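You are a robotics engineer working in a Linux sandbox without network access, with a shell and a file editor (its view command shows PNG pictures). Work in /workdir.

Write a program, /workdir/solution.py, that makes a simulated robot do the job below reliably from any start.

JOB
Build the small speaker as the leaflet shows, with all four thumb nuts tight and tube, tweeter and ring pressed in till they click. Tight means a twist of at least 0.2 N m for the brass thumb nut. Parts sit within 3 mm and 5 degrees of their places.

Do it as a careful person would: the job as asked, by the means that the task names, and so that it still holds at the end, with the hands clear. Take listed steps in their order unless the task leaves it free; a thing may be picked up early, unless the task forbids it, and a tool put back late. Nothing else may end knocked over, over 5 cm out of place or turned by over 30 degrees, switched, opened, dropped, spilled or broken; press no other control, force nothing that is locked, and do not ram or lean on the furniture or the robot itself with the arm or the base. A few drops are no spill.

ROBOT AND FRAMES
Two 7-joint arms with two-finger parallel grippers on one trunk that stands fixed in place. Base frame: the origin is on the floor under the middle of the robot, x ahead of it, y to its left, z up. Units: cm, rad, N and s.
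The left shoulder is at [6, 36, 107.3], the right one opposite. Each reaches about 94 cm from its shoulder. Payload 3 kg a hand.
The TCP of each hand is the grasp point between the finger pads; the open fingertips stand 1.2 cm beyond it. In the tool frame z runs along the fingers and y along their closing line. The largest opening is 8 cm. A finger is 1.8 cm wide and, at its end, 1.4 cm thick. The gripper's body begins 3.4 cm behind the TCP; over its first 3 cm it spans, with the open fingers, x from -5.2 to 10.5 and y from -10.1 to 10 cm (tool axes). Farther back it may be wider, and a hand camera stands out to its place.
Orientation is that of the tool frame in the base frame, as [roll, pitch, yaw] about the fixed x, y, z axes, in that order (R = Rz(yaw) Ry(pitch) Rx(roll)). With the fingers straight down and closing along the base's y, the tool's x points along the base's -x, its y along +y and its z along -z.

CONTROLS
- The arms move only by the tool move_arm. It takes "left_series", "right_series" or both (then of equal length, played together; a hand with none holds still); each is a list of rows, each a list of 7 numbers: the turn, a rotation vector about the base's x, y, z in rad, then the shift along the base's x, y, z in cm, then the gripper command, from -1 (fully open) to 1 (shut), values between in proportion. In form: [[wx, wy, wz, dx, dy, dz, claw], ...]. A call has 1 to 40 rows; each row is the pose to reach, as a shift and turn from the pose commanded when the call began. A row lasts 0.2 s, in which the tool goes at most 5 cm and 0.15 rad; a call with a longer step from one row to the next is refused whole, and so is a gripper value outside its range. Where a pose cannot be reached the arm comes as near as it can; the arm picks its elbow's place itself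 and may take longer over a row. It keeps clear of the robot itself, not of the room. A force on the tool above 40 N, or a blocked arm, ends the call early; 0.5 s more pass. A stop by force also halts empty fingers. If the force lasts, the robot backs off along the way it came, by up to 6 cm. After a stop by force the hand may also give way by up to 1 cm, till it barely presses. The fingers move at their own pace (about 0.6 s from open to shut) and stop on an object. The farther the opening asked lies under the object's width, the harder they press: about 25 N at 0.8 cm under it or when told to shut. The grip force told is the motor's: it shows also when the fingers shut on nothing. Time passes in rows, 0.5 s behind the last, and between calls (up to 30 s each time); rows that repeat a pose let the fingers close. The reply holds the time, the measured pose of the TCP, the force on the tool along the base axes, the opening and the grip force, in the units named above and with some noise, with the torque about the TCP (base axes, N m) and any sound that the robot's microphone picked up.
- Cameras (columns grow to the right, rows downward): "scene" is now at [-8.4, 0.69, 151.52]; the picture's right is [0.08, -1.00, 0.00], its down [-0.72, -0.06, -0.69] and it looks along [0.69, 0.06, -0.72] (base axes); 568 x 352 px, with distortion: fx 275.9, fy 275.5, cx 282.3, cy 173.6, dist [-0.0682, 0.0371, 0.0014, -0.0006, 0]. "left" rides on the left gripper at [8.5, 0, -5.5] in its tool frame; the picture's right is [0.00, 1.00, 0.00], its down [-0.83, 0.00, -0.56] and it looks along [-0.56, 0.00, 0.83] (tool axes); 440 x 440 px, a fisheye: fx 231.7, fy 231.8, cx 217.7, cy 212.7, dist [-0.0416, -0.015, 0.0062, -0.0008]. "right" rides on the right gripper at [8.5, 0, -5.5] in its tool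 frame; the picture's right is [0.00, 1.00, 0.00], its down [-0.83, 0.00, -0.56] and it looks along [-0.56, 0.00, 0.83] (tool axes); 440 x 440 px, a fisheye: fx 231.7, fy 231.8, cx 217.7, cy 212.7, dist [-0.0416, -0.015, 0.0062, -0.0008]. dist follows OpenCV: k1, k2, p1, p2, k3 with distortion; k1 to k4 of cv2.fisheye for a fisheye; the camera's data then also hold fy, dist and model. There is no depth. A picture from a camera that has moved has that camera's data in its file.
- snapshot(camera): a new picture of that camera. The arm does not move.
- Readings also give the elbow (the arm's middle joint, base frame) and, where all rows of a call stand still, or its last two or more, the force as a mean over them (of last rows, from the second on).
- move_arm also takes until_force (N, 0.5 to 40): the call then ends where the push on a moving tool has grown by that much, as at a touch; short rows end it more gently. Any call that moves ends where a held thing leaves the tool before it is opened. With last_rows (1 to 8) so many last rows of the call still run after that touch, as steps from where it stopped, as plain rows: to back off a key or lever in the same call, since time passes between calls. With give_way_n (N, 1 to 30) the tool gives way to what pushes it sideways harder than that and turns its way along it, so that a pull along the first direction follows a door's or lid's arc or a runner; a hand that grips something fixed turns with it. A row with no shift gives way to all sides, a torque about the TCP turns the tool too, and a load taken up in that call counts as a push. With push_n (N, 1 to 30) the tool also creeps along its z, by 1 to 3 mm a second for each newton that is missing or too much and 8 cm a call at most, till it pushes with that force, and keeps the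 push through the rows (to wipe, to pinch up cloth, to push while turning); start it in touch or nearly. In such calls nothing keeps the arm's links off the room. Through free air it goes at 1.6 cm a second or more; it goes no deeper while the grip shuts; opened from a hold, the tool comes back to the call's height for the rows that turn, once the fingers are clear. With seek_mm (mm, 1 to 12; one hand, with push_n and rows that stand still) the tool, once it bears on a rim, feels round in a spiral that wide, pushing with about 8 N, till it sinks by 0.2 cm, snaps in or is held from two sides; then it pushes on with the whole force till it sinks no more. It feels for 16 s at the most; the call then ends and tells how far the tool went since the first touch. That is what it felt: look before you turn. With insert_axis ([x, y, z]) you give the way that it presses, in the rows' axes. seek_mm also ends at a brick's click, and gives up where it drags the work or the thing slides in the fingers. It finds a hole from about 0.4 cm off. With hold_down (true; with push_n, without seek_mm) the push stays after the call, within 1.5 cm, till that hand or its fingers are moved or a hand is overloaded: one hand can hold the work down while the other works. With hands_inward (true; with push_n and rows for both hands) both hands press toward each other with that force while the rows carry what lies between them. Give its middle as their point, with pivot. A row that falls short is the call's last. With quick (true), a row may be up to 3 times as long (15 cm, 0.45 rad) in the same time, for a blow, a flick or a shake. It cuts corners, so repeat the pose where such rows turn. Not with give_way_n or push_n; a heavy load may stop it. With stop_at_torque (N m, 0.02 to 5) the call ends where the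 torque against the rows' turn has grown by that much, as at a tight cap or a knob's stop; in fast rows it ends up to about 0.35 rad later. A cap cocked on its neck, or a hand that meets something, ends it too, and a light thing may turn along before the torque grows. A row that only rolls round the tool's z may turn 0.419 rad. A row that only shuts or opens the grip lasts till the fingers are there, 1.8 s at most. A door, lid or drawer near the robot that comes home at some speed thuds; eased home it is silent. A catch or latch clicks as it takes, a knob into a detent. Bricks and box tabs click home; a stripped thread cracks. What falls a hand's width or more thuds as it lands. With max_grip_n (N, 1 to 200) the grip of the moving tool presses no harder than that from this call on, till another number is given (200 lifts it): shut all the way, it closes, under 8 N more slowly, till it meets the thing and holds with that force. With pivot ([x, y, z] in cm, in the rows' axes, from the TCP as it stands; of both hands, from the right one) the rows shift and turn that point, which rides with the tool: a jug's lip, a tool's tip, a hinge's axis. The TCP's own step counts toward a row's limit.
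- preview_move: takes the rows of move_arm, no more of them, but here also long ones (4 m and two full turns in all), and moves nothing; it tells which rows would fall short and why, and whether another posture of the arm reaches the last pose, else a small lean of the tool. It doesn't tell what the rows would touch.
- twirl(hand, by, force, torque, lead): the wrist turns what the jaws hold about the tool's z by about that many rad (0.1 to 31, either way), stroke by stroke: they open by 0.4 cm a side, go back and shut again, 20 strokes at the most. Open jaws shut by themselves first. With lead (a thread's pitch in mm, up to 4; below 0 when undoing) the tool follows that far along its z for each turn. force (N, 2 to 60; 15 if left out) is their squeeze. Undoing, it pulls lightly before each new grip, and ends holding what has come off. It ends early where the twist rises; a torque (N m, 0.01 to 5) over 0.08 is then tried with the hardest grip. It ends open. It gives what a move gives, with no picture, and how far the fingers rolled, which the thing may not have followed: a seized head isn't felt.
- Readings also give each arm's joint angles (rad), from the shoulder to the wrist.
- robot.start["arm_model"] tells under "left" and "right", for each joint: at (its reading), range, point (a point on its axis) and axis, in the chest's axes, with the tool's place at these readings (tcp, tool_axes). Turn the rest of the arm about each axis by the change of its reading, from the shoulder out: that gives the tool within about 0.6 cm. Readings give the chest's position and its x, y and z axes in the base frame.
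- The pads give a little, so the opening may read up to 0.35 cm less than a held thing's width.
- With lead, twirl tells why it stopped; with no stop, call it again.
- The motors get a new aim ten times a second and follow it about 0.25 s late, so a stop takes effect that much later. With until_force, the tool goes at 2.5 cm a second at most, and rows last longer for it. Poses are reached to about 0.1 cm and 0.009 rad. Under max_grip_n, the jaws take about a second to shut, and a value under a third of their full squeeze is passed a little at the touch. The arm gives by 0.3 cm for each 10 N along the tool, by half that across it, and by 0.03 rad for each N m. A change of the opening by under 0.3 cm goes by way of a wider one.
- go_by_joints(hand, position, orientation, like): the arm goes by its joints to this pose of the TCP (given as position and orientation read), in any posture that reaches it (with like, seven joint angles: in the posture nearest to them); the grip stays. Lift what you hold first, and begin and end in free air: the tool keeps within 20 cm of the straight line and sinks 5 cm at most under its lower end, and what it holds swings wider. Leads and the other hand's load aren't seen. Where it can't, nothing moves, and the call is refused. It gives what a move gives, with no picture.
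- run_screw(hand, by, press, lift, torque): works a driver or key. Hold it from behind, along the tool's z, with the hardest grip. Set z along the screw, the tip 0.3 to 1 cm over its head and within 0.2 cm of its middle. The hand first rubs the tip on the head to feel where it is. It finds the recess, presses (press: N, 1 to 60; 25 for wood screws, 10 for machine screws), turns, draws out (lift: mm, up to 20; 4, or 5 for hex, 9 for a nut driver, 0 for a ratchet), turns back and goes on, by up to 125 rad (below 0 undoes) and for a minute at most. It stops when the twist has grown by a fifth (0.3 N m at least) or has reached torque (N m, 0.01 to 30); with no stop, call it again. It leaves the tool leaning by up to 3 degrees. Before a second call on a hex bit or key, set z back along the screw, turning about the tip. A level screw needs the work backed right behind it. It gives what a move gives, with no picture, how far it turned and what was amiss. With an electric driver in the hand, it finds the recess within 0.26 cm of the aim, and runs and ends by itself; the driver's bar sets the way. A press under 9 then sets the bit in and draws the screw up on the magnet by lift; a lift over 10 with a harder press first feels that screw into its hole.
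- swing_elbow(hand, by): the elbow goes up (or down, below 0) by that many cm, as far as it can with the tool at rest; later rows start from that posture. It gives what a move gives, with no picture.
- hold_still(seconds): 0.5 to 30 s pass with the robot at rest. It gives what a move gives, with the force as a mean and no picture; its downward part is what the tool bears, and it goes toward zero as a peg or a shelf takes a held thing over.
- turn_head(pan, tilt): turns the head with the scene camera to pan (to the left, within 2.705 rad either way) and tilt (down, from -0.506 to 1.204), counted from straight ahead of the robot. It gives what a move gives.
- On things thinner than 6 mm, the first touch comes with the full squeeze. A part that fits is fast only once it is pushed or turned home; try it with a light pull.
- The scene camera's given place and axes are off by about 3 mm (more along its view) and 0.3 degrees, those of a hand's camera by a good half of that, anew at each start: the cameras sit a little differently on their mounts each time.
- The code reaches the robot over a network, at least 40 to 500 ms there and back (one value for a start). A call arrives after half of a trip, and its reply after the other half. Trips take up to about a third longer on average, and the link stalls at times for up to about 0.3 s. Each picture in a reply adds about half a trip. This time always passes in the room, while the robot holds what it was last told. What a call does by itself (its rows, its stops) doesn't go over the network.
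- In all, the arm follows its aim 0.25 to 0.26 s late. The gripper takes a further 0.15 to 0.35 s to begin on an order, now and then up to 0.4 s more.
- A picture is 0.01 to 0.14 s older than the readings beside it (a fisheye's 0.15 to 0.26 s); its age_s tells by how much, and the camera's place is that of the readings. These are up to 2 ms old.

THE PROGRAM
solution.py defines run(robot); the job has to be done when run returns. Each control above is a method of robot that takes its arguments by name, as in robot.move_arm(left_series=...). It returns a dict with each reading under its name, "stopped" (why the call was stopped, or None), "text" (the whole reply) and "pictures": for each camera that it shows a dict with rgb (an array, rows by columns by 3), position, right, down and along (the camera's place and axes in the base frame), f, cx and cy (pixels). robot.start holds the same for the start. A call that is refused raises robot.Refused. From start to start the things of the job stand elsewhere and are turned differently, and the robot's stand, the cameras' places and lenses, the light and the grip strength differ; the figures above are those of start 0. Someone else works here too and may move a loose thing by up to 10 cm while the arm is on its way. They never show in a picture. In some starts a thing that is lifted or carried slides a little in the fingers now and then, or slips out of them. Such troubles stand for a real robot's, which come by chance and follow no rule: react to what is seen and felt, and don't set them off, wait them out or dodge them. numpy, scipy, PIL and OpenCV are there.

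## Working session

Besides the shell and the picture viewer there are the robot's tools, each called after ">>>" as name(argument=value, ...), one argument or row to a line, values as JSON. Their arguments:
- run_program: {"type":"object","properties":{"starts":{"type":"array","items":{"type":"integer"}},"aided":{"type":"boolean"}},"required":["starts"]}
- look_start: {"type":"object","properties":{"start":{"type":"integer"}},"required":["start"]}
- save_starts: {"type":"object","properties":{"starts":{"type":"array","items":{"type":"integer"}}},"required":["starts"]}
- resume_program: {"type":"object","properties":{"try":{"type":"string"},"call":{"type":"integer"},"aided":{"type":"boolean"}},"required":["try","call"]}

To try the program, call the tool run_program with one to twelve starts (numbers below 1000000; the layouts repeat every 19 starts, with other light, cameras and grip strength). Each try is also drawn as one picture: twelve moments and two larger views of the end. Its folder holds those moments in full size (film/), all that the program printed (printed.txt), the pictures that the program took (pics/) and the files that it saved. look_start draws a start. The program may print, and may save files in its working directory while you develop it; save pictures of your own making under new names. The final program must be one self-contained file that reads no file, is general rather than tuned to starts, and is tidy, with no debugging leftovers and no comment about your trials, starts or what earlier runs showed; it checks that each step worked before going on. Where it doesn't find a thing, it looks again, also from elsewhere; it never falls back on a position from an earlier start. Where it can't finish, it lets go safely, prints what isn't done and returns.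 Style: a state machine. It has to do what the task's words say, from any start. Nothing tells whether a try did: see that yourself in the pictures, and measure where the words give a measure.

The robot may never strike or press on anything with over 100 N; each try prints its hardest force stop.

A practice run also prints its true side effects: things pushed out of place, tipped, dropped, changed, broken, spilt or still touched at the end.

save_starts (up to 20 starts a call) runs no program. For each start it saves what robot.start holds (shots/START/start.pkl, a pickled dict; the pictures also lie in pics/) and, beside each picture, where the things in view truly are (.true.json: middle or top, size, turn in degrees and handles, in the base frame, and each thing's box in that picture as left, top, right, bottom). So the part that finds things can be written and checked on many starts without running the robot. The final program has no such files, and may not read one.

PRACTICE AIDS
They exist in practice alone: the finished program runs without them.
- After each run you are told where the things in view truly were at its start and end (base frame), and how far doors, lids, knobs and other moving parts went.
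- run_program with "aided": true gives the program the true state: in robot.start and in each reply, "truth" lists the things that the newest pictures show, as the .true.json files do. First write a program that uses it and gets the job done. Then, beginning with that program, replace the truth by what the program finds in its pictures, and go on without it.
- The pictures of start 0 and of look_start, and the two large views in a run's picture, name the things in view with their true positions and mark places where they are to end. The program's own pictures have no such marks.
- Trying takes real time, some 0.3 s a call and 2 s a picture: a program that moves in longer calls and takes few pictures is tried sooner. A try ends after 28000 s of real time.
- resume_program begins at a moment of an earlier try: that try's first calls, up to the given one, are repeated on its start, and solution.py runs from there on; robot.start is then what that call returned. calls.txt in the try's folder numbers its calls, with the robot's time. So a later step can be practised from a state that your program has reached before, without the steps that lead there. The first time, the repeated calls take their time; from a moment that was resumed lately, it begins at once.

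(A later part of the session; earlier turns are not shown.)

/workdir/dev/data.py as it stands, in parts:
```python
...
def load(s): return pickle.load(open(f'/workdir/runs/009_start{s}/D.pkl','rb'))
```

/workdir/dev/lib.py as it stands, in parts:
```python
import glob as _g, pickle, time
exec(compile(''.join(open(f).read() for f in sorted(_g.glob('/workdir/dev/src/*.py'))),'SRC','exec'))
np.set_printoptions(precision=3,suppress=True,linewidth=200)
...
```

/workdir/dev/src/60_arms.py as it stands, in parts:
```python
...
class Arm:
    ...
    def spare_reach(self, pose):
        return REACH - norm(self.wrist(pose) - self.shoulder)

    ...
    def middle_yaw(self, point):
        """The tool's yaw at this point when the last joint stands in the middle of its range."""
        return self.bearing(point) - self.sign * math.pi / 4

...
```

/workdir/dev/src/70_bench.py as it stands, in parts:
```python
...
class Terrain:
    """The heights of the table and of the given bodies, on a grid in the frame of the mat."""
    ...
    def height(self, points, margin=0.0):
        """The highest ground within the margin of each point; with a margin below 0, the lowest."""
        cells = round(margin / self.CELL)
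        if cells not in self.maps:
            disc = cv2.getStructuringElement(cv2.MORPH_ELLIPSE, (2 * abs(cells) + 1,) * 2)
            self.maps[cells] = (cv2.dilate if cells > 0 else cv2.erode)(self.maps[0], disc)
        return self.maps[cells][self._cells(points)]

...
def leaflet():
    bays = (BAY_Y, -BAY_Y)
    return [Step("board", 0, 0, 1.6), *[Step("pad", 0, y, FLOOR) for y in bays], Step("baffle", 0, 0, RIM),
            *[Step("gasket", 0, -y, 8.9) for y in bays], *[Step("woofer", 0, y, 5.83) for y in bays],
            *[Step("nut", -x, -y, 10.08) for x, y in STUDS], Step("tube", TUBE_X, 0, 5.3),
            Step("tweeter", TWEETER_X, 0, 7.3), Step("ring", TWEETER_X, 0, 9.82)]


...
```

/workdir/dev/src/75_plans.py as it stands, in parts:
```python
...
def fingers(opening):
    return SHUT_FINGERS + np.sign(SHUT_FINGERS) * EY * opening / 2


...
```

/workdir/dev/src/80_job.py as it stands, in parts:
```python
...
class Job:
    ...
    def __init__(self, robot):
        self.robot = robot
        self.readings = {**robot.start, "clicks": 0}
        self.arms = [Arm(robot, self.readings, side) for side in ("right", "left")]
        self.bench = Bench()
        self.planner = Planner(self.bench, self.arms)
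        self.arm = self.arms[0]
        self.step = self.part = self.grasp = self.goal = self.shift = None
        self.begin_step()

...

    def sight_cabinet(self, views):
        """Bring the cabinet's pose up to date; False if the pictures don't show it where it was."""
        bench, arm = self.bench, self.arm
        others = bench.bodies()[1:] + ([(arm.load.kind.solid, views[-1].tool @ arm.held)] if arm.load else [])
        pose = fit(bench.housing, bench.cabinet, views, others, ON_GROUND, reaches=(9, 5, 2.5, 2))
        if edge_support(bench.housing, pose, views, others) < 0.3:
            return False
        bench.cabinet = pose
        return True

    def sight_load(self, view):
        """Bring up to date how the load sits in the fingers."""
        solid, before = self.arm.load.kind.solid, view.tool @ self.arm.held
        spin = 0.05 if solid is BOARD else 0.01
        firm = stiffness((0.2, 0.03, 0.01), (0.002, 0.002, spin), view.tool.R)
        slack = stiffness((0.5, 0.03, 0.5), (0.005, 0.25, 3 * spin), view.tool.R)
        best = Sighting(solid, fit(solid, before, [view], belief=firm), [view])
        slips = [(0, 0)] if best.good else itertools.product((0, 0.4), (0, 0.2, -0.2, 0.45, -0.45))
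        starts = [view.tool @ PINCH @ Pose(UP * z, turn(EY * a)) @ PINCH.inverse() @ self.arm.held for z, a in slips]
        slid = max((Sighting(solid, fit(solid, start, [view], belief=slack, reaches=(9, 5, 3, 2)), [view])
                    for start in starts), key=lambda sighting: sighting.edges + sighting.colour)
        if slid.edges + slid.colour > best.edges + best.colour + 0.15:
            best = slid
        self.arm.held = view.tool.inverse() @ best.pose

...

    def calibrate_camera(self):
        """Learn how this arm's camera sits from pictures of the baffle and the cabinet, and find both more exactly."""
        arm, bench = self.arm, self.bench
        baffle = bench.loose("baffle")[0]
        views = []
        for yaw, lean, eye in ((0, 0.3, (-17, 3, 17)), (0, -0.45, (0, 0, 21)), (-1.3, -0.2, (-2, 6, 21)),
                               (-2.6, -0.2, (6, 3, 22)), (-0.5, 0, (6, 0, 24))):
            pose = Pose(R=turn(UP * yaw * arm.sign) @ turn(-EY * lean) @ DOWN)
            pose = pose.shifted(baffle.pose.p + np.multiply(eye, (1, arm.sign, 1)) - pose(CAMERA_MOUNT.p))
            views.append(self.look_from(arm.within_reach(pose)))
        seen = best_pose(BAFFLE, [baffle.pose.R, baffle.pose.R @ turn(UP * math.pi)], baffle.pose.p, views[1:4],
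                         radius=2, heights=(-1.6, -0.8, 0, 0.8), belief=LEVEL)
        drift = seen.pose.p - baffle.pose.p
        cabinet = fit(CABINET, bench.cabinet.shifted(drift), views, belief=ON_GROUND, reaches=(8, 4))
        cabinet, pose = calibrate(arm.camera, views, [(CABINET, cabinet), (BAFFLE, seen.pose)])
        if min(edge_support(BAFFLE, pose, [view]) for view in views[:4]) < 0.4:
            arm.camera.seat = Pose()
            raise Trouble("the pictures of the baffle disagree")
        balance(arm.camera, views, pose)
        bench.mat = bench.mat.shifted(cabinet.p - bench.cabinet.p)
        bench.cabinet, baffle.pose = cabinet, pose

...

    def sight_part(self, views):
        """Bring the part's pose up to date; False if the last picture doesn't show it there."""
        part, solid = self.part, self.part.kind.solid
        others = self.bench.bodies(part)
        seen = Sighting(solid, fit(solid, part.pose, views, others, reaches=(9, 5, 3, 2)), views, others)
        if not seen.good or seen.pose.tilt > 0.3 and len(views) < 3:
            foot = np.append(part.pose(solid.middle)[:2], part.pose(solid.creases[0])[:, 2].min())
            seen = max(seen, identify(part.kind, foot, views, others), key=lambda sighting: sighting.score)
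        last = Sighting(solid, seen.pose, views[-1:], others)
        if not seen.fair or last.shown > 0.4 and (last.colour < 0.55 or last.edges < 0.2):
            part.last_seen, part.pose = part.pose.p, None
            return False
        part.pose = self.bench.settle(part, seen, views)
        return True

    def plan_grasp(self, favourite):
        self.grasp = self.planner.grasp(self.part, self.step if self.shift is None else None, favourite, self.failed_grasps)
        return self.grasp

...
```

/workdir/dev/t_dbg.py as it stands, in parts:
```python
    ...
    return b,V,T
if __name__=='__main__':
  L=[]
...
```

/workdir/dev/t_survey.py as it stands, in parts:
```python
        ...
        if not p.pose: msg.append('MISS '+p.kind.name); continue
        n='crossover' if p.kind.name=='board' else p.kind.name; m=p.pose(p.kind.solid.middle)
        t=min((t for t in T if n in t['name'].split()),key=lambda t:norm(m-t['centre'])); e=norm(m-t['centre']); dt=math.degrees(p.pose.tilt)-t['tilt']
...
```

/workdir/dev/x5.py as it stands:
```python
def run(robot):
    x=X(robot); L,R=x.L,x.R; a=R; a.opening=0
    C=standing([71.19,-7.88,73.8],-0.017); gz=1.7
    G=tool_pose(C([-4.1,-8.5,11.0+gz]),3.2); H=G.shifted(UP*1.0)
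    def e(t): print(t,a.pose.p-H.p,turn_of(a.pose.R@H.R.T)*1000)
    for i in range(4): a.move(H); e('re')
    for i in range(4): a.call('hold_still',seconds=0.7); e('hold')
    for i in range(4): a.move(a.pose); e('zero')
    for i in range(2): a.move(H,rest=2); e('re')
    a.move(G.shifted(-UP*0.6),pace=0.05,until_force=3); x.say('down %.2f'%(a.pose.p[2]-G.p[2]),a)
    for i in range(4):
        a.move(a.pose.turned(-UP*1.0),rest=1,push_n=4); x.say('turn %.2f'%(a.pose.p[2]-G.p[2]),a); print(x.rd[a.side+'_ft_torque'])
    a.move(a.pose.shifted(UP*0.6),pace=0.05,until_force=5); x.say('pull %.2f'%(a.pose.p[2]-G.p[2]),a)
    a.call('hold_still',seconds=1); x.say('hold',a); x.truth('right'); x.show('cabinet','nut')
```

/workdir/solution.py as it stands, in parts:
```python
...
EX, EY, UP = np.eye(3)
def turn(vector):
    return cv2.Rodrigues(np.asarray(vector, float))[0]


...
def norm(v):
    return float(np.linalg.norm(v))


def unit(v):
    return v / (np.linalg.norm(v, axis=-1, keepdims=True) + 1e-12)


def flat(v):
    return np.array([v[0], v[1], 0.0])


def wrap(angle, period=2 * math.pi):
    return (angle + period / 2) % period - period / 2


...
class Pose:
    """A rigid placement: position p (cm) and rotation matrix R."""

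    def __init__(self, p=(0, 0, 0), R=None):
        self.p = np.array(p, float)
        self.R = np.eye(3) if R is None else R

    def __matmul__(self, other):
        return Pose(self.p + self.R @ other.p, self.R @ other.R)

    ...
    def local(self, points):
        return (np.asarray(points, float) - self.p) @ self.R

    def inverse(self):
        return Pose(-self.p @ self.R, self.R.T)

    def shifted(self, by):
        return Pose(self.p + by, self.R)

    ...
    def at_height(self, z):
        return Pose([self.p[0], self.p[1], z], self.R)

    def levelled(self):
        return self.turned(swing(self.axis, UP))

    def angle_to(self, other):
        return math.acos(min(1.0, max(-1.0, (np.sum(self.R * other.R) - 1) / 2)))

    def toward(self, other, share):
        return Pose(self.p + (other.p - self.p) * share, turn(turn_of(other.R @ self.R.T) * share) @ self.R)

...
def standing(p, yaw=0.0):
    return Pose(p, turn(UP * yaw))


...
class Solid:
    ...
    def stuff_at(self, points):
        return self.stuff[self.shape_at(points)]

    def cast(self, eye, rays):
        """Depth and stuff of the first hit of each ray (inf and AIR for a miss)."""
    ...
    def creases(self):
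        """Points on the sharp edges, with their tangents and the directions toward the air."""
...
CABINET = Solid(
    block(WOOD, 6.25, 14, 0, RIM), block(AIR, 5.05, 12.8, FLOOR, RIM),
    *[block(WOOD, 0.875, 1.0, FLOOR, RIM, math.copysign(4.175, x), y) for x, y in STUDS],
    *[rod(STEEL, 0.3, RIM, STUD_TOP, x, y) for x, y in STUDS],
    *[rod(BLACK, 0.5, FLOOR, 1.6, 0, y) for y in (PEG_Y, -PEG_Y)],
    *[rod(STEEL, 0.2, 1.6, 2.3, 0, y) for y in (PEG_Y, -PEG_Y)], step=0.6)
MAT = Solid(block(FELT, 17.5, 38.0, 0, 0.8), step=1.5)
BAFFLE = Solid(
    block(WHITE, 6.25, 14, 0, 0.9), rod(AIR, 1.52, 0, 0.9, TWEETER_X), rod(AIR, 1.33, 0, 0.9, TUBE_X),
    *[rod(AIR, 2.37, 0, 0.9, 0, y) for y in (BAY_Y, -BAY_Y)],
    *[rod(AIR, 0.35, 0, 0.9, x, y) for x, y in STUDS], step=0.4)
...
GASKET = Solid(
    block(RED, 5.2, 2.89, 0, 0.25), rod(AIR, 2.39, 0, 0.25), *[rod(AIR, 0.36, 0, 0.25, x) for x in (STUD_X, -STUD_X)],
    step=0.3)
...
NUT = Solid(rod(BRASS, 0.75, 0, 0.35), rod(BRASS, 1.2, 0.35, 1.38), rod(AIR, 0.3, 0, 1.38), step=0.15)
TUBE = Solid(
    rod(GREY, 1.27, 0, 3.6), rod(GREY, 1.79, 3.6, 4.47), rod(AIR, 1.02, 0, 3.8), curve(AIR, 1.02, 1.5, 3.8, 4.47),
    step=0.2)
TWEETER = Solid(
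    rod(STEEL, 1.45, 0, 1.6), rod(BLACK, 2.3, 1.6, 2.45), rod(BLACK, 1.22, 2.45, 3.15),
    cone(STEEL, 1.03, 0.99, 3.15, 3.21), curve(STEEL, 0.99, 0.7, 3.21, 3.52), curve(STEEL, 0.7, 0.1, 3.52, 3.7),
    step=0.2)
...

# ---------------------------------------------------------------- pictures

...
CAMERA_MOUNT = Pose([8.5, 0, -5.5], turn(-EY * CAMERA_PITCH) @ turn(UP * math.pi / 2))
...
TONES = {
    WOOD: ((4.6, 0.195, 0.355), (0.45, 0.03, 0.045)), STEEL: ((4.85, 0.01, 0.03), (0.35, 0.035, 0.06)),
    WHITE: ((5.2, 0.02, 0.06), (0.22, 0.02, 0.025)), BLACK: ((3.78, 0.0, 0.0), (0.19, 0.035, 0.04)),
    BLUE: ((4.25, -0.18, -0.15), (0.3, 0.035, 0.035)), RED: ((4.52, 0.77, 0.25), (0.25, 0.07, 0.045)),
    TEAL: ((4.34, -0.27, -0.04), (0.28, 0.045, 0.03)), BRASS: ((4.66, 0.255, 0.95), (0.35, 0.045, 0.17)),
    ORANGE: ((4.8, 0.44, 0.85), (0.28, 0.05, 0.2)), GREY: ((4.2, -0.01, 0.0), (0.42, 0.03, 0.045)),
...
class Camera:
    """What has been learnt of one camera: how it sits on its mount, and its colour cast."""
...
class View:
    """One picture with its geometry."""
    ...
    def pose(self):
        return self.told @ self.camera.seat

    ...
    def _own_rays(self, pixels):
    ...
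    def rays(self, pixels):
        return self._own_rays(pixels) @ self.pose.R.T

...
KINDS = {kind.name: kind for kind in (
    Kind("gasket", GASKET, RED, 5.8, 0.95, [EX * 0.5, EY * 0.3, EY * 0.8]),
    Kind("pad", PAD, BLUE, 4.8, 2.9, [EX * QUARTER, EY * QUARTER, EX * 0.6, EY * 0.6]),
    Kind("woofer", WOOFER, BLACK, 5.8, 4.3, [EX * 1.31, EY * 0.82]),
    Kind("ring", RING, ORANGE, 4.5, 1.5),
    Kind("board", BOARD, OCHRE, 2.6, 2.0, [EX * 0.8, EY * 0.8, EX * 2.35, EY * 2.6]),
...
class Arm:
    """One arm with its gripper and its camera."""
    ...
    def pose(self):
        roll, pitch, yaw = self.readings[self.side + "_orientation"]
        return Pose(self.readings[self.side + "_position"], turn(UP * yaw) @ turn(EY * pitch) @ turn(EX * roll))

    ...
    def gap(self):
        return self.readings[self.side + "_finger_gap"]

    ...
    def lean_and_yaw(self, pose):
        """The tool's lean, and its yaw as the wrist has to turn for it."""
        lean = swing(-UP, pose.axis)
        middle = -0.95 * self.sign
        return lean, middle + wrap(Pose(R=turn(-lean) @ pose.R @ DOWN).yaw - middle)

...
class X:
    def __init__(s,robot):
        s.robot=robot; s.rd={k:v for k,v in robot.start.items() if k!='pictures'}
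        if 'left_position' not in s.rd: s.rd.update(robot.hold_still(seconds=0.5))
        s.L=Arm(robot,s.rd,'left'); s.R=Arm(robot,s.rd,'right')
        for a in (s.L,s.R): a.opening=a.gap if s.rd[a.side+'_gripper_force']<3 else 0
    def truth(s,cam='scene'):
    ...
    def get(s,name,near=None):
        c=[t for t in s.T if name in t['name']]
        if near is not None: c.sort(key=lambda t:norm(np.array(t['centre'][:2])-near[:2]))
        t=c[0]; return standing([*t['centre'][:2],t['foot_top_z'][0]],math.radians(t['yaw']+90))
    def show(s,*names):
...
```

```bash
cd /workdir/dev; cat > wrap.py <<'E'


# ================================================================ development wrapper (not in the final file)
import pickle as _pickle, time as _time, traceback as _tb, builtins as _bi, resource as _res
np.set_printoptions(precision=2, suppress=True, linewidth=200)
_LOG = [None]
def log(*a):
    _bi.print(*a, file=_LOG[0], flush=True)
def print(*a):
    log('PRINT', *a); _bi.print(*a)
def _pr(p): return None if p is None else (p.p, p.R)
def _ps(p): return '%s yaw%.0f tilt%.1f' % (p.p, math.degrees(p.yaw), math.degrees(p.tilt))
class _Proxy:
    def __init__(s, robot): s.r = robot; s.start = {k: v for k, v in robot.start.items() if k != 'truth'}; s.Refused = robot.Refused; s.n = 0; s.pic = 0; s.job = None; s.rec = open('rec.pkl', 'wb'); s.truth = []; s.state = ''
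    def dump(s):
        j = s.job; b = j.bench
        return dict(state=s.state, mat=_pr(b.mat), cabinet=_pr(b.cabinet), done=[t.done for t in b.steps], parts=[(p.kind.name, _pr(p.pose)) for p in b.parts], part=b.parts.index(j.part) if j.part in b.parts else None,
                    arm=j.arm.side, arms={a.side: dict(seat=_pr(a.camera.seat), white=a.camera.white, gap=a.gap, pose=_pr(a.pose), held=_pr(a.held) if a.load else None) for a in j.arms})
    def __getattr__(s, name):
        def f(**k):
            a = s.job.arm
            d = ' '.join('%s[%d]%s' % (x[0], len(v), np.array(v[-1])) if 'series' in x else '%s=%s' % (x, v) for x, v in k.items())
            try: r = getattr(s.r, name)(**k)
            except s.Refused as e: log('   REFUSED', name, d, e); raise
            s.n += 1
            for side in s.job.arms:
                if side.side + '_series' in k: a = side
            T = r.pop('truth', None)
            if r.get('pictures'):
                s.pic += 1; s.truth = T or []
                c, p = next(iter(r['pictures'].items()))
                _pickle.dump(dict(n=s.n, pic=s.pic, cam=c, png=cv2.imencode('.png', np.asarray(p['rgb'], np.uint8))[1], picture={x: v for x, v in p.items() if x != 'rgb'}, truth=T, **s.dump()), s.rec); s.rec.flush()
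                log('   %d pic %d %s' % (s.n, s.pic, c))
            elif a.side + '_position' in r:
                g = lambda x: np.array(r[a.side + '_' + x])
                log('   %d t%.0f %s %s -> %s F%s T%.2f gap%.2f/%.0f j7 %.2f %s %s' % (s.n, r['t'], name[:5], d, g('position'), g('force'), g('ft_torque')[2], g('finger_gap'), g('gripper_force'), g('joint angles')[6], 'STOP ' + r['stopped'] if r['stopped'] else '', 'HEARD %s' % r['heard'] if 'heard' in r else ''),
                    '|'.join(l for l in r['text'].split('\n') if l and not l.startswith(('left', 'right', 't:', 'chest', 'head', 'truth', 'stopped', 'heard')))[:300])
            return r
        return f
def _true(px, name, point):
    n = 'crossover' if name == 'board' else name
    c = [t for t in px.truth if n in t['name'].split()]
    return min(c, key=lambda t: norm(point - t['centre'])) if c else None
def _cmp(px, name, solid, pose):
    m = pose(solid.middle); t = _true(px, name, m)
    return '%s %s' % (name, _ps(pose)) + (' ERR %s tilt %s dyaw %.0f' % (m - t['centre'], t['tilt'], wrap(math.degrees(pose.yaw) - t['yaw'] - 90, 180)) if t else '')
def run(robot):
    _LOG[0] = open('log.txt', 'w'); px = _Proxy(robot); job = px.job = Job(px); depth = [0]
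    def spy(name):
        inner = getattr(job, name)
        def f(*a, **k):
            if not depth[0]:
                px.state = name; log('== %s [%s] t%.0f cpu%.0f' % (name, job.step.title if job.step else '', job.readings['t'], _time.process_time()))
            depth[0] += 1
            try: r = inner(*a, **k)
            finally: depth[0] -= 1
            if name == 'sight_part': log('      sight', r, _cmp(px, job.part.kind.name, job.part.kind.solid, job.part.pose) if job.part.pose else '')
            if name == 'sight_load' and job.arm.load: log('      load', _cmp(px, job.arm.load.kind.name, job.arm.load.kind.solid, job.arm.pose @ job.arm.held), 'held', job.arm.held.p, job.arm.held.axis)
            if name in ('sight_cabinet', 'calibrate_camera'): log('      cab', r, _cmp(px, 'cabinet', CABINET, job.bench.cabinet))
            if name == 'plan_grasp' and r: log('      grasp', r.arm.side, r.pose.p, 'lean,yaw', *np.round(np.append(*r.arm.lean_and_yaw(r.pose))[[0, 1, 3]], 2), 'open %.1f direct %s cost %.2f' % (r.opening, r.direct, r.cost))
            if name in ('survey', 'search'):
                for p in job.bench.parts: log('      part', p.kind.name, p.pose and _ps(p.pose))
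            if name == 'choose' and job.shift is not None: log('      shift', job.shift)
            return r
        setattr(job, name, f)
    for name in [n for n, v in vars(Job).items() if callable(v) and n not in ('run', '__init__', 'begin_step')]: spy(name)
    try: job.run()
    except Exception: print(_tb.format_exc()[-900:])
    print('t %.0f calls %d pics %d cpu %.0f mem %.0f' % (job.readings['t'], px.n, px.pic, _time.process_time(), _res.getrusage(0).ru_maxrss / 1e3))
E
cat > build.py <<'E'
import glob,sys
s=''.join(open(f).read() for f in sorted(glob.glob('/workdir/dev/src/*.py')))
if 'dev' in sys.argv: s+=open('/workdir/dev/wrap.py').read()
compile(s,'solution','exec'); open('/workdir/solution.py','w').write(s); print(len(s.split('\n')),'lines')
E
cat > fake.py <<'E'
"""Kinematic stand-in for the robot: catches Python, logic and planning errors. usage: fake.py start [move] [slip]"""
import glob,sys,os,json,pickle
SRC=''.join(open(f).read() for f in sorted(glob.glob('/workdir/dev/src/*.py')))+open('/workdir/dev/wrap.py').read()
fn='/tmp/fake_src_%d.py'%os.getpid(); open(fn,'w').write(SRC); exec(compile(SRC,fn,'exec'))
COL=np.zeros((16,3))
for k,(m,_) in TONES.items(): r=m[0]+m[1]/2; g=m[0]-m[1]/2; COL[k]=np.exp([r,g,g-m[2]])
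class B:
    def __init__(s,name,solid,pose): s.name=name; s.solid=solid; s.pose=pose; s.fixed=False; s.turns=0; s.snapped=False
class Fake:
    class Refused(Exception): pass
    def __init__(s,n,opts):
        s.opts=opts; s.rng=np.random.default_rng(n); n%=19; s.start=pickle.load(open(f'/workdir/shots/{n}/start.pkl','rb')); s.t=0; s.B=[]; T={}
        for c in ('scene','left','right'):
            for t in json.load(open(f'/workdir/shots/{n}/pics/000_{c}.true.json'))['things']: T[t['name'],tuple(t['centre'])]=t
        for t in T.values():
            k=[k for k in list(KINDS)+['cabinet'] if k in t['name'].split()][0]; S=CABINET if k=='cabinet' else KINDS[k].solid
            R=turn(UP*math.radians(t['yaw']+90)); c=np.array(t['centre'])
            if k=='cabinet': s.mat=B('mat',MAT,standing(c*[1,1,0]+[-7.45,0,73.8]))
            if t['tilt']>1:
                d=c-s.mat.pose.p; e=np.abs(d[:2])-MAT.high[:2]; out=np.eye(3)[e.argmax()]*np.sign(d) if t['tilt']<20 or e.max()>-2 else turn(UP*s.rng.uniform(0,6))@EX
                R=turn(np.cross(UP,out)*math.radians(t['tilt']))@R; P=Pose(c-R@S.middle,R)
            else: P=Pose([*c[:2],t['foot_top_z'][0]],R)
            s.B.append(B(t['name'],S,P))
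        s.cab=s.B[0]; s.rd=dict(s.start); s.rd['clicks']=0; s.arm={h:Arm(None,s.rd,h) for h in('left','right')}
        s.P={h:s.arm[h].pose for h in s.arm}; s.gap={h:8.0 for h in s.arm}; s.hold={h:None for h in s.arm}; s.rays={}; s.heard=[]; s.moved=False; s.slips=0
    def reply(s,stopped=None):
        r={'t':s.t,'stopped':stopped,'text':'','pictures':{}}
        for h,P in s.P.items():
            R=P.R; r.update({h+'_position':P.p.round(2).tolist(),h+'_orientation':[math.atan2(R[2,1],R[2,2]),-math.asin(R[2,0]),P.yaw],h+'_force':[0,0,0],h+'_ft_torque':[0,0,0],h+'_finger_gap':s.gap[h],h+'_gripper_force':25*bool(s.hold[h]),h+'_joint angles':[0]*6+[s.j7(h)]})
        if s.heard: r['heard']=', '.join(s.heard); s.heard=[]
        return r
    def j7(s,h): a=s.arm[h]; return -wrap(a.lean_and_yaw(s.P[h])[1]-a.middle_yaw(s.P[h].p))
    def floor(s,b):
        "lowest z of b's origin"
        for st in leaflet():
            P=s.cab.pose@st.place
            if st.kind.solid is b.solid and norm(flat(P.p-b.pose.p))<0.3 and b.pose.tilt<0.3: return P.p[2]+(0.6*max(0,1-b.turns/40) if b.solid is NUT else 0),P
        pts=b.pose(b.solid.creases[0]); return b.pose.p[2]+(Terrain(s.mat.pose,[(o.solid,o.pose) for o in s.B if o is not b]).height(pts)-pts[:,2]).max(),None
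    def drop(s,b):
        if b.pose.tilt<0.6: b.pose=b.pose.levelled()
        z,P=s.floor(b); b.pose=b.pose.at_height(z)
        if P: b.pose=Pose(P.p,b.pose.R).at_height(z); b.fixed=True
    def touching(s,h):
        if s.P[h].p[2]>90: return
        pts=s.P[h](np.vstack([fingers(s.gap[h]+0.2),HAND_BODY]))+UP*0.03
        if pts[:,2].min()<73: return s.mat
        for b in s.B+[s.mat]:
            if s.hold[h] and b is s.hold[h][0]: continue
            q=b.pose.local(pts); q=q[(abs(q-b.solid.middle)<b.solid.high-b.solid.middle).all(1)]
            if len(q) and b.solid.stuff_at(q).any(): return b
    def claw(s,h,o):
        if s.hold[h]:
            if o>s.gap[h]:
                b=s.hold[h][0]; s.hold[h]=None; s.gap[h]=o
                if b is not s.cab: s.drop(b)
            return
        best=None
        if o<s.gap[h]-0.05 and s.P[h].p[2]<90:
            g=np.array(list(itertools.product(np.linspace(-.9,.9,7),np.arange(-s.gap[h]/2,s.gap[h]/2,0.04),np.linspace(-.7,1.18,14))))
            for b in s.B:
                if norm(b.pose(b.solid.middle)-s.P[h].p)>b.solid.radius+3: continue
                y=g[b.solid.stuff_at(b.pose.local(s.P[h](g)))>0,1]
                if len(y) and np.ptp(y)>o and (not best or np.ptp(y)>np.ptp(best[1])): best=b,y
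        if not best: s.gap[h]=o; return
        b,y=best; s.gap[h]=float(np.ptp(y))-0.05 if b.solid is not BAFFLE else 2.35
        if not b.fixed and b is not s.cab: b.pose=b.pose.shifted(s.P[h].R[:,1]*(y.min()+y.max())/2)
        s.hold[h]=b,s.P[h].inverse()@b.pose
    def move_arm(s,until_force=None,push_n=None,seek_mm=None,max_grip_n=None,stop_at_torque=None,**k):
        (key,rows),=k.items(); h=key.split('_')[0]; P0=s.P[h]; last=P0; s.t+=0.8; stop=None
        if not 1<=len(rows)<=40: raise s.Refused('rows')
        Q=[Pose(P0.p+r[3:6],turn(r[:3])@P0.R) for r in rows]
        for P,r in zip(Q,rows):
            if norm(P.p-last.p)>5 or P.angle_to(last)>(0.419 if norm(P.axis-last.axis)<1e-3 and norm(P.p-last.p)<1e-3 else 0.15) or abs(r[6])>1: raise s.Refused('step %s %s'%(norm(P.p-last.p),P.angle_to(last)))
            last=P
        for P,r in zip(Q,rows):
            A=s.P[h]; s.t+=max(0.2,norm(P.p-A.p)/2.5 if until_force else 0); n=max(1,int(norm(P.p-A.p)/(0.1 if until_force else 1.5)))
            if s.arm[h].spare_reach(P)<-0.3: log('   !! beyond reach',s.arm[h].spare_reach(P),P.p); s.warn('reach')
            fl=None
            for i in range(n):
                was=s.P[h]; s.P[h]=A.toward(P,(i+1)/n); b=s.touching(h)
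                if b and s.P[h].p[2]<=was.p[2]+1e-3:
                    log('   !! touch',b.name)
                    if until_force and b.fixed and b.solid in CLICKING and not b.snapped: b.snapped=True; s.heard.append('snap')
                    elif not until_force: s.warn('hit '+b.name)
                    if until_force: stop='the force on the tool changed by as much as was asked'
                if s.hold[h] and not stop:
                    b,rel=s.hold[h]; N=s.P[h]@rel
                    if b is s.cab or b.solid is BAFFLE and b.fixed and abs(N.p[2]-b.pose.p[2])<0.01:
                        d=N.p-b.pose.p
                        for o in s.B:
                            if o.fixed or o is s.cab: o.pose=o.pose.shifted(d)
                        continue
                    if b.solid is NUT and b.turns>2 and N.p[2]>b.pose.p[2]+0.02: stop='the force on the tool changed by as much as was asked'
                    else:
                        old=b.pose; b.pose=N; b.fixed=False
                        if N.p[2]<90:
                            z,pl=fl=fl if until_force and fl else s.floor(b)
                            if pl and b.solid is NUT and N.p[2]<z+0.7: b.turns-=wrap(N.yaw-old.yaw)
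                            if N.p[2]<z-0.02 and N.p[2]<=old.p[2]+1e-3 and not (pl and b.turns):
                                if until_force: stop='the force on the tool changed by as much as was asked'; b.pose=old
                                else: log('   !! load hits'); s.warn('load hit')
                                if pl and b.solid in(TUBE,TWEETER) and not b.snapped: b.snapped=True; s.heard.append('snap')
                if stop: s.P[h]=was; break
            if stop: break
            if abs(s.j7(h))>2.87: log('   !! j7',s.j7(h)); s.warn('j7')
            s.claw(h,(1-r[6])*4)
            if 'slip' in s.opts and s.hold[h] and norm(flat(P.p-A.p))>1.5 and s.slips<2 and s.rng.random()<0.015:
                s.slips+=1; b=s.hold[h][0]; s.hold[h]=None; s.gap[h]=0; s.drop(b); log('   !! SLIP',b.name,b.pose.p); stop='the held thing left the tool'; break
            if 'move' in s.opts and not s.hold[h]:
                for b in s.B[1:]:
                    if not b.fixed and b.solid not in(BAFFLE,GASKET) and norm(b.pose.p-P.p)<14 and s.moved<2 and s.rng.random()<0.004:
                        s.moved+=1; b.pose=b.pose.shifted(turn(UP*s.rng.uniform(0,6))@EX*s.rng.uniform(3,10)); s.drop(b); log('   !! MOVED',b.name,b.pose.p)
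        return s.reply(stop)
    W=[]
    def warn(s,w):
        if w not in s.W: s.W.append(w)
    def twirl(s,hand,by,**k):
        s.claw(hand,0); s.t+=15
        if not s.hold[hand]: return s.reply('the grip shut on nothing')
        b=s.hold[hand][0]; b.turns+=by; s.claw(hand,s.gap[hand]+0.8); return s.reply('the twist at the wrist rose to the torque asked for' if b.turns>40 else None)
    def turn_head(s,**k): return s.reply()
    def hold_still(s,**k): return s.reply()
    def snapshot(s,camera):
        p=dict(s.start['pictures'][camera]); s.t+=0.4
        if camera!='scene': C=s.P[camera]@CAMERA_MOUNT; p.update(position=C.p,right=C.R[:,0],down=C.R[:,1],along=C.R[:,2])
        v=View(p,Camera()); H,W=v.rgb.shape[:2]
        if camera not in s.rays: s.rays[camera]=v._own_rays(np.stack(np.meshgrid(np.arange(W),np.arange(H)),-1).reshape(-1,2)+s.rng.uniform(-.25,.25,(H*W,2)))
        r=s.rays[camera]@v.pose.R.T; e=v.pose.p; D=np.where(r[:,2]<-0.05,(73-e[2])/r[:,2],1e3); S=np.full(len(r),PINE)
        for b in s.B+[s.mat]:
            m=b.pose(b.solid.middle)-e; a=r@m; i=np.nonzero(m@m-a*a<b.solid.radius**2)[0]
            o=b.pose.local(e); q=r[i]@b.pose.R; t0=(b.solid.low-o)/(q+1e-12); t1=(b.solid.high-o)/(q+1e-12); i=i[np.minimum(t0,t1).max(1)<np.minimum(np.maximum(t0,t1).min(1),D[i])]
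            for j in np.array_split(i,len(i)//8000+1) if len(i) else ():
                d,st=b.solid.cast(o,r[j]@b.pose.R); k=d<D[j]; D[j[k]]=d[k]; S[j[k]]=st[k]
        X=(r*D[:,None]).reshape(H,W,3).astype(np.float32); nz=unit(np.cross(np.gradient(X,axis=0),np.gradient(X,axis=1)))
        sh=0.85+0.2*abs(nz[...,2:])+0.08*nz[...,:1]+0.05*nz[...,1:2]
        p['rgb']=np.clip(cv2.GaussianBlur(COL[S].reshape(H,W,3)*sh-12,(0,0),0.6),0,255).astype(np.uint8)
        T=[dict(name=b.name,centre=b.pose(b.solid.middle).round(2),tilt=round(math.degrees(b.pose.tilt)),yaw=math.degrees(b.pose.yaw)-90) for b in s.B]
        return {'pictures':{camera:p},'stopped':None,'text':'','truth':T}
if __name__=='__main__':
    n=int(sys.argv[1]); d=f'/tmp/fake/{n}'; os.makedirs(d,exist_ok=True); os.chdir(d); f=Fake(n,sys.argv[2:]); _bi.print('--',n); run(f); _bi.print(n,'warn',f.W,'loose',[b.name for b in f.B[1:] if not b.fixed]); os.remove(fn)
E
export OMP_NUM_THREADS=1 OPENBLAS_NUM_THREADS=1; time timeout 550 python fake.py 9; tail -5 /tmp/fake/9/log.txt
```

```text
-- 9
right woofer: the part does not go down into its place
right woofer: the part does not go down into its place
right woofer: the part does not go down into its place
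The speaker is built.
t 937 calls 456 pics 89 cpu 60 mem 218
9 warn [] loose []
== finish [] t931 cpu60
   455 t933 move_ r[1][ 0.  0.  0.  0.  0.  0. -1.] -> [76.88 -7.7  92.87] F[0 0 0] T0.00 gap8.00/0 j7 1.17   
   456 t937 move_ r[17][ -0.    -0.     0.   -34.88 -32.3   15.13  -1.  ] -> [ 42. -40. 108.] F[0 0 0] T0.00 gap8.00/0 j7 0.67   
PRINT The speaker is built.
PRINT t 937 calls 456 pics 89 cpu 60 mem 218
real	1m2.190s
user	0m59.204s
sys	0m0.667s
```

```bash
cd /workdir/dev; export OMP_NUM_THREADS=1 OPENBLAS_NUM_THREADS=1; grep -v '^   [0-9]' /tmp/fake/9/log.txt | sed -n '1,140p' | cut -c1-170; (seq 0 18 | xargs -P2 -I{} sh -c 'timeout 500 python fake.py {} > /tmp/fake/out{}.txt 2>&1') > /dev/null 2>&1 &
```

```text
== find_bench [] t0 cpu0
== survey [] t5 cpu1
      cab None cabinet [71.5  -7.69 73.78] yaw0 tilt0.0 ERR [ 0.    0.   -0.02] tilt 0 dyaw 0
      cab None cabinet [71.5  -7.7  73.78] yaw-0 tilt0.0 ERR [ 0.    0.   -0.02] tilt 0 dyaw -0
      part board [57.92 22.91 73.74] yaw5 tilt0.4
      part pad [ 61.77 -27.64  73.79] yaw109 tilt1.6
      part pad [48.46 11.59 73.73] yaw69 tilt1.3
      part baffle [54.01 -7.69 74.47] yaw-0 tilt0.0
      part gasket [72.53 24.81 74.46] yaw0 tilt0.1
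      part gasket [ 72.52 -40.18  74.46] yaw0 tilt0.2
      part woofer [ 76.63 -31.03  73.86] yaw161 tilt0.0
      part woofer [82.39 22.78 73.68] yaw89 tilt0.0
      part nut [ 59.25 -39.38  73.75] yaw-0 tilt0.5
      part nut [ 47.99 -31.41  73.73] yaw-0 tilt2.6
      part nut [63.62 34.54 72.95] yaw-0 tilt6.8
      part nut [52.69 34.68 72.84] yaw-0 tilt8.9
      part tube [60.75 12.58 73.86] yaw0 tilt0.3
      part tweeter [ 63.46 -49.74  73.01] yaw0 tilt5.2
      part ring [ 47.82 -42.01  73.72] yaw-0 tilt1.9
== choose [] t76 cpu10
== locate [board] t76 cpu10
      grasp left [57.92 22.92 75.94] lean,yaw -0.01 0.0 0.09 open 4.4 direct True cost 0.08
      sight True board [57.9  22.9  73.78] yaw5 tilt0.0 ERR [-0.   -0.   -0.03] tilt 0 dyaw -0
      grasp left [57.9  22.9  75.98] lean,yaw 0.0 -0.0 0.09 open 4.4 direct True cost 0.08
== pick [board] t83 cpu11
== carry [board] t89 cpu11
      load board [71.49 -7.69 82.68] yaw-0 tilt0.0 ERR [-0.02  0.01 -0.02] tilt 0 dyaw -0 held [0.01 0.01 2.2 ] [-0. -0. -1.]
      cab True cabinet [71.5  -7.7  73.78] yaw-0 tilt0.0 ERR [ 0.01 -0.   -0.02] tilt 0 dyaw -0
== insert [board] t96 cpu12
== check [board] t100 cpu12
      cab True cabinet [71.5  -7.7  73.78] yaw-0 tilt0.0 ERR [ 0.01 -0.   -0.02] tilt 0 dyaw -0
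== choose [board] t105 cpu13
== locate [left pad] t105 cpu13
      grasp left [48.52 11.58 76.62] lean,yaw 0.0 0.02 -1.94 open 6.6 direct True cost 0.21
      sight True pad [48.49 11.6  73.77] yaw69 tilt0.0 ERR [-0.01  0.   -0.03] tilt 0 dyaw -0
      grasp left [48.49 11.6  76.67] lean,yaw -0.0 0.0 -1.94 open 6.6 direct True cost 0.21
== pick [left pad] t113 cpu13
== carry [left pad] t119 cpu14
      load pad [71.52  0.82 83.28] yaw180 tilt0.0 ERR [ 0.01 -0.02 -0.03] tilt 0 dyaw -0 held [-0.    0.02  2.9 ] [ 0.  0. -1.]
      cab True cabinet [71.5  -7.7  73.78] yaw-0 tilt0.0 ERR [-0.   -0.   -0.02] tilt 0 dyaw -0
== lay_in [left pad] t126 cpu15
   !! touch open speaker cabinet
== check [left pad] t130 cpu15
      cab True cabinet [71.5  -7.7  73.78] yaw-0 tilt0.0 ERR [ 0.    0.   -0.02] tilt 0 dyaw -0
== choose [left pad] t134 cpu15
== locate [right pad] t134 cpu15
      grasp right [ 61.87 -27.76  76.66] lean,yaw 0.22 0.1 -1.25 open 6.6 direct False cost 3.52
      sight True pad [ 61.8  -27.59  73.78] yaw109 tilt0.0 ERR [ 0.    0.01 -0.02] tilt 0 dyaw 0
      grasp right [ 61.87 -27.79  76.65] lean,yaw 0.25 0.09 -1.24 open 6.6 direct False cost 3.53
== pick [right pad] t146 cpu16
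== set_down [right pad] t152 cpu17
      load pad [ 61.79 -27.59  75.78] yaw109 tilt0.0 ERR [-0.01  0.01 -0.02] tilt 0 dyaw 0 held [-0.53 -0.    2.82] [ 0.26  0.   -0.97]
== choose [right pad] t162 cpu19
== locate [right pad] t162 cpu19
      grasp right [ 59.88 -30.71  76.68] lean,yaw 0.0 -0.0 -0.0 open 6.6 direct True cost 0.03
      sight True pad [ 59.9  -30.71  73.78] yaw-180 tilt0.0 ERR [-0.    0.   -0.02] tilt 0 dyaw 0
      grasp right [ 59.9  -30.71  76.68] lean,yaw -0.0 0.0 0.0 open 6.6 direct True cost 0.03
== pick [right pad] t169 cpu19
== carry [right pad] t175 cpu19
      load pad [ 71.49 -16.21  83.28] yaw180 tilt0.0 ERR [-0.01  0.   -0.02] tilt 0 dyaw 0 held [ 0.01 -0.    2.9 ] [ 0. -0. -1.]
      cab True cabinet [71.49 -7.69 73.78] yaw0 tilt0.1 ERR [-0.    0.01 -0.02] tilt 0 dyaw 0
== lay_in [right pad] t181 cpu20
   !! touch open speaker cabinet
== check [right pad] t185 cpu20
      cab True cabinet [71.5  -7.69 73.78] yaw0 tilt0.1 ERR [ 0.01  0.01 -0.02] tilt 0 dyaw 0
== choose [right pad] t189 cpu21
== locate [baffle] t189 cpu21
      grasp right [53.65 -7.69 75.82] lean,yaw -0.0 -0.0 1.57 open 3.3 direct True cost 0.75
      sight True baffle [54.01 -7.7  74.48] yaw-0 tilt0.1 ERR [ 0.01  0.   -0.02] tilt 0 dyaw -0
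      grasp right [53.65 -7.7  75.83] lean,yaw 0.0 -0.0 1.57 open 3.3 direct True cost 0.75
== pick [baffle] t195 cpu22
== carry [baffle] t201 cpu22
      load baffle [71.49 -7.71 85.68] yaw-0 tilt0.1 ERR [ 0.01 -0.01 -0.02] tilt 0 dyaw -0 held [ 0.01 -0.33  1.34] [-0. -0. -1.]
      cab True cabinet [71.53 -7.7  73.78] yaw-0 tilt0.1 ERR [ 0.04  0.   -0.02] tilt 0 dyaw -0
== insert [baffle] t207 cpu23
== check [baffle] t211 cpu23
      cab True cabinet [71.48 -7.71 73.78] yaw0 tilt0.1 ERR [-0.02 -0.01 -0.02] tilt 0 dyaw 0
== choose [baffle] t214 cpu23
== locate [right gasket] t214 cpu23
      grasp right [ 72.52 -40.18  75.56] lean,yaw -0.0 -0.0 0.0 open 7.6 direct True cost 0.27
      sight True gasket [ 72.51 -40.19  74.47] yaw0 tilt0.3 ERR [ 0.01  0.01 -0.02] tilt 0 dyaw 0
      grasp right [ 72.5  -40.18  75.57] lean,yaw -0.01 -0.0 0.0 open 7.6 direct True cost 0.52
== pick [right gasket] t224 cpu24
== carry [right gasket] t230 cpu24
      load gasket [ 71.49 -16.24  85.68] yaw0 tilt0.2 ERR [ 0.    0.01 -0.03] tilt 0 dyaw 0 held [ 0.01 -0.03  1.1 ] [-0. -0. -1.]
      cab True cabinet [71.49 -7.69 73.78] yaw-0 tilt0.0 ERR [-0.01  0.01 -0.02] tilt 0 dyaw -0
== insert [right gasket] t236 cpu25
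   !! touch speaker baffle
== check [right gasket] t239 cpu25
      cab True cabinet [71.5  -7.69 73.78] yaw-0 tilt0.0 ERR [ 0.    0.01 -0.02] tilt 0 dyaw -0
== choose [right gasket] t243 cpu25
== locate [left gasket] t243 cpu25
      grasp left [72.53 24.81 75.56] lean,yaw -0.0 0.0 0.0 open 7.6 direct True cost 0.06
      sight True gasket [72.51 24.8  74.47] yaw-0 tilt0.3 ERR [ 0.01  0.   -0.03] tilt 0 dyaw -0
      grasp left [72.51 24.8  75.57] lean,yaw 0.0 -0.0 -0.0 open 7.6 direct True cost 0.06
== pick [left gasket] t254 cpu26
== carry [left gasket] t260 cpu26
      load gasket [71.51  0.8  85.68] yaw0 tilt0.1 ERR [ 0.01 -0.01 -0.02] tilt 0 dyaw 0 held [ 0.   -0.01  1.09] [-0.  0. -1.]
      cab True cabinet [71.49 -7.7  73.78] yaw-0 tilt0.0 ERR [-0.    0.   -0.02] tilt 0 dyaw -0
== insert [left gasket] t266 cpu27
   !! touch speaker baffle
== check [left gasket] t270 cpu27
      cab True cabinet [71.5  -7.7  73.78] yaw-0 tilt0.0 ERR [ 0.01  0.   -0.02] tilt 0 dyaw -0
== choose [left gasket] t273 cpu28
== locate [left woofer] t273 cpu28
      grasp left [82.39 22.78 78.28] lean,yaw -0.0 -0.0 -1.59 open 7.6 direct True cost 0.17
      sight True woofer [82.29 22.8  73.78] yaw89 tilt0.0 ERR [-0.01 -0.   -0.02] tilt 0 dyaw -0
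      grasp left [82.29 22.8  78.38] lean,yaw -0.0 0.0 -1.59 open 7.6 direct True cost 0.17
== pick [left woofer] t279 cpu28
== carry [left woofer] t286 cpu29
      load woofer [71.51  0.82 83.91] yaw180 tilt0.0 ERR [-0.01 -0.   -0.02] tilt 0 dyaw -0 held [0.   0.01 4.59] [ 0.  0. -1.]
      cab True cabinet [71.49 -7.7  73.78] yaw-0 tilt0.0 ERR [-0.   -0.   -0.02] tilt 0 dyaw -0
== insert [left woofer] t292 cpu30
== check [left woofer] t297 cpu30
      cab True cabinet [71.51 -7.69 73.78] yaw-0 tilt0.0 ERR [ 0.01  0.01 -0.02] tilt 0 dyaw -0
== choose [left woofer] t300 cpu30
== locate [right woofer] t300 cpu30
      grasp right [ 76.59 -31.14  78.45] lean,yaw 0.14 -0.05 -0.33 open 7.6 direct True cost 0.52
      sight True woofer [ 76.69 -31.    73.79] yaw161 tilt0.0 ERR [-0.01  0.   -0.01] tilt 0 dyaw 0
      grasp right [ 76.65 -31.11  78.38] lean,yaw 0.14 -0.05 -0.33 open 7.6 direct True cost 0.52
== pick [right woofer] t313 cpu31
== carry [right woofer] t319 cpu31
      load woofer [ 71.51 -16.32  83.91] yaw180 tilt0.0 ERR [-0.    0.11 -0.03] tilt 9 dyaw 0 held [-0.02 -0.13  4.6 ] [ 0.  0. -1.]
      cab True cabinet [71.49 -7.69 73.78] yaw-0 tilt0.0 ERR [-0.    0.01 -0.02] tilt 0 dyaw -0
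== insert [right woofer] t325 cpu33
PRINT right woofer: the part does not go down into its place
== recover [right woofer] t329 cpu33
== carry [right woofer] t331 cpu33
      load woofer [ 71.5  -16.22  83.91] yaw180 tilt0.0 ERR [ 0.01  0.08 -0.04] tilt 9 dyaw 0 held [-0.03 -0.15  4.61] [ 0.  0. -1.]
      cab True cabinet [71.49 -7.69 73.78] yaw-0 tilt0.0 ERR [-0.01  0.01 -0.02] tilt 0 dyaw -0
== insert [right woofer] t335 cpu34
PRINT right woofer: the part does not go down into its place
== recover [right woofer] t340 cpu34
== carry [right woofer] t341 cpu35
      load woofer [ 71.49 -16.19  83.91] yaw180 tilt0.0 ERR [ 0.01  0.09 -0.04] tilt 9 dyaw 0 held [-0.03 -0.15  4.61] [ 0.  0. -1.]
      cab True cabinet [71.49 -7.69 73.78] yaw-0 tilt0.1 ERR [-0.    0.01 -0.02] tilt 0 dyaw -0
== insert [right woofer] t346 cpu35
PRINT right woofer: the part does not go down into its place
== recover [right woofer] t351 cpu36
== set_down [right woofer] t352 cpu36
```

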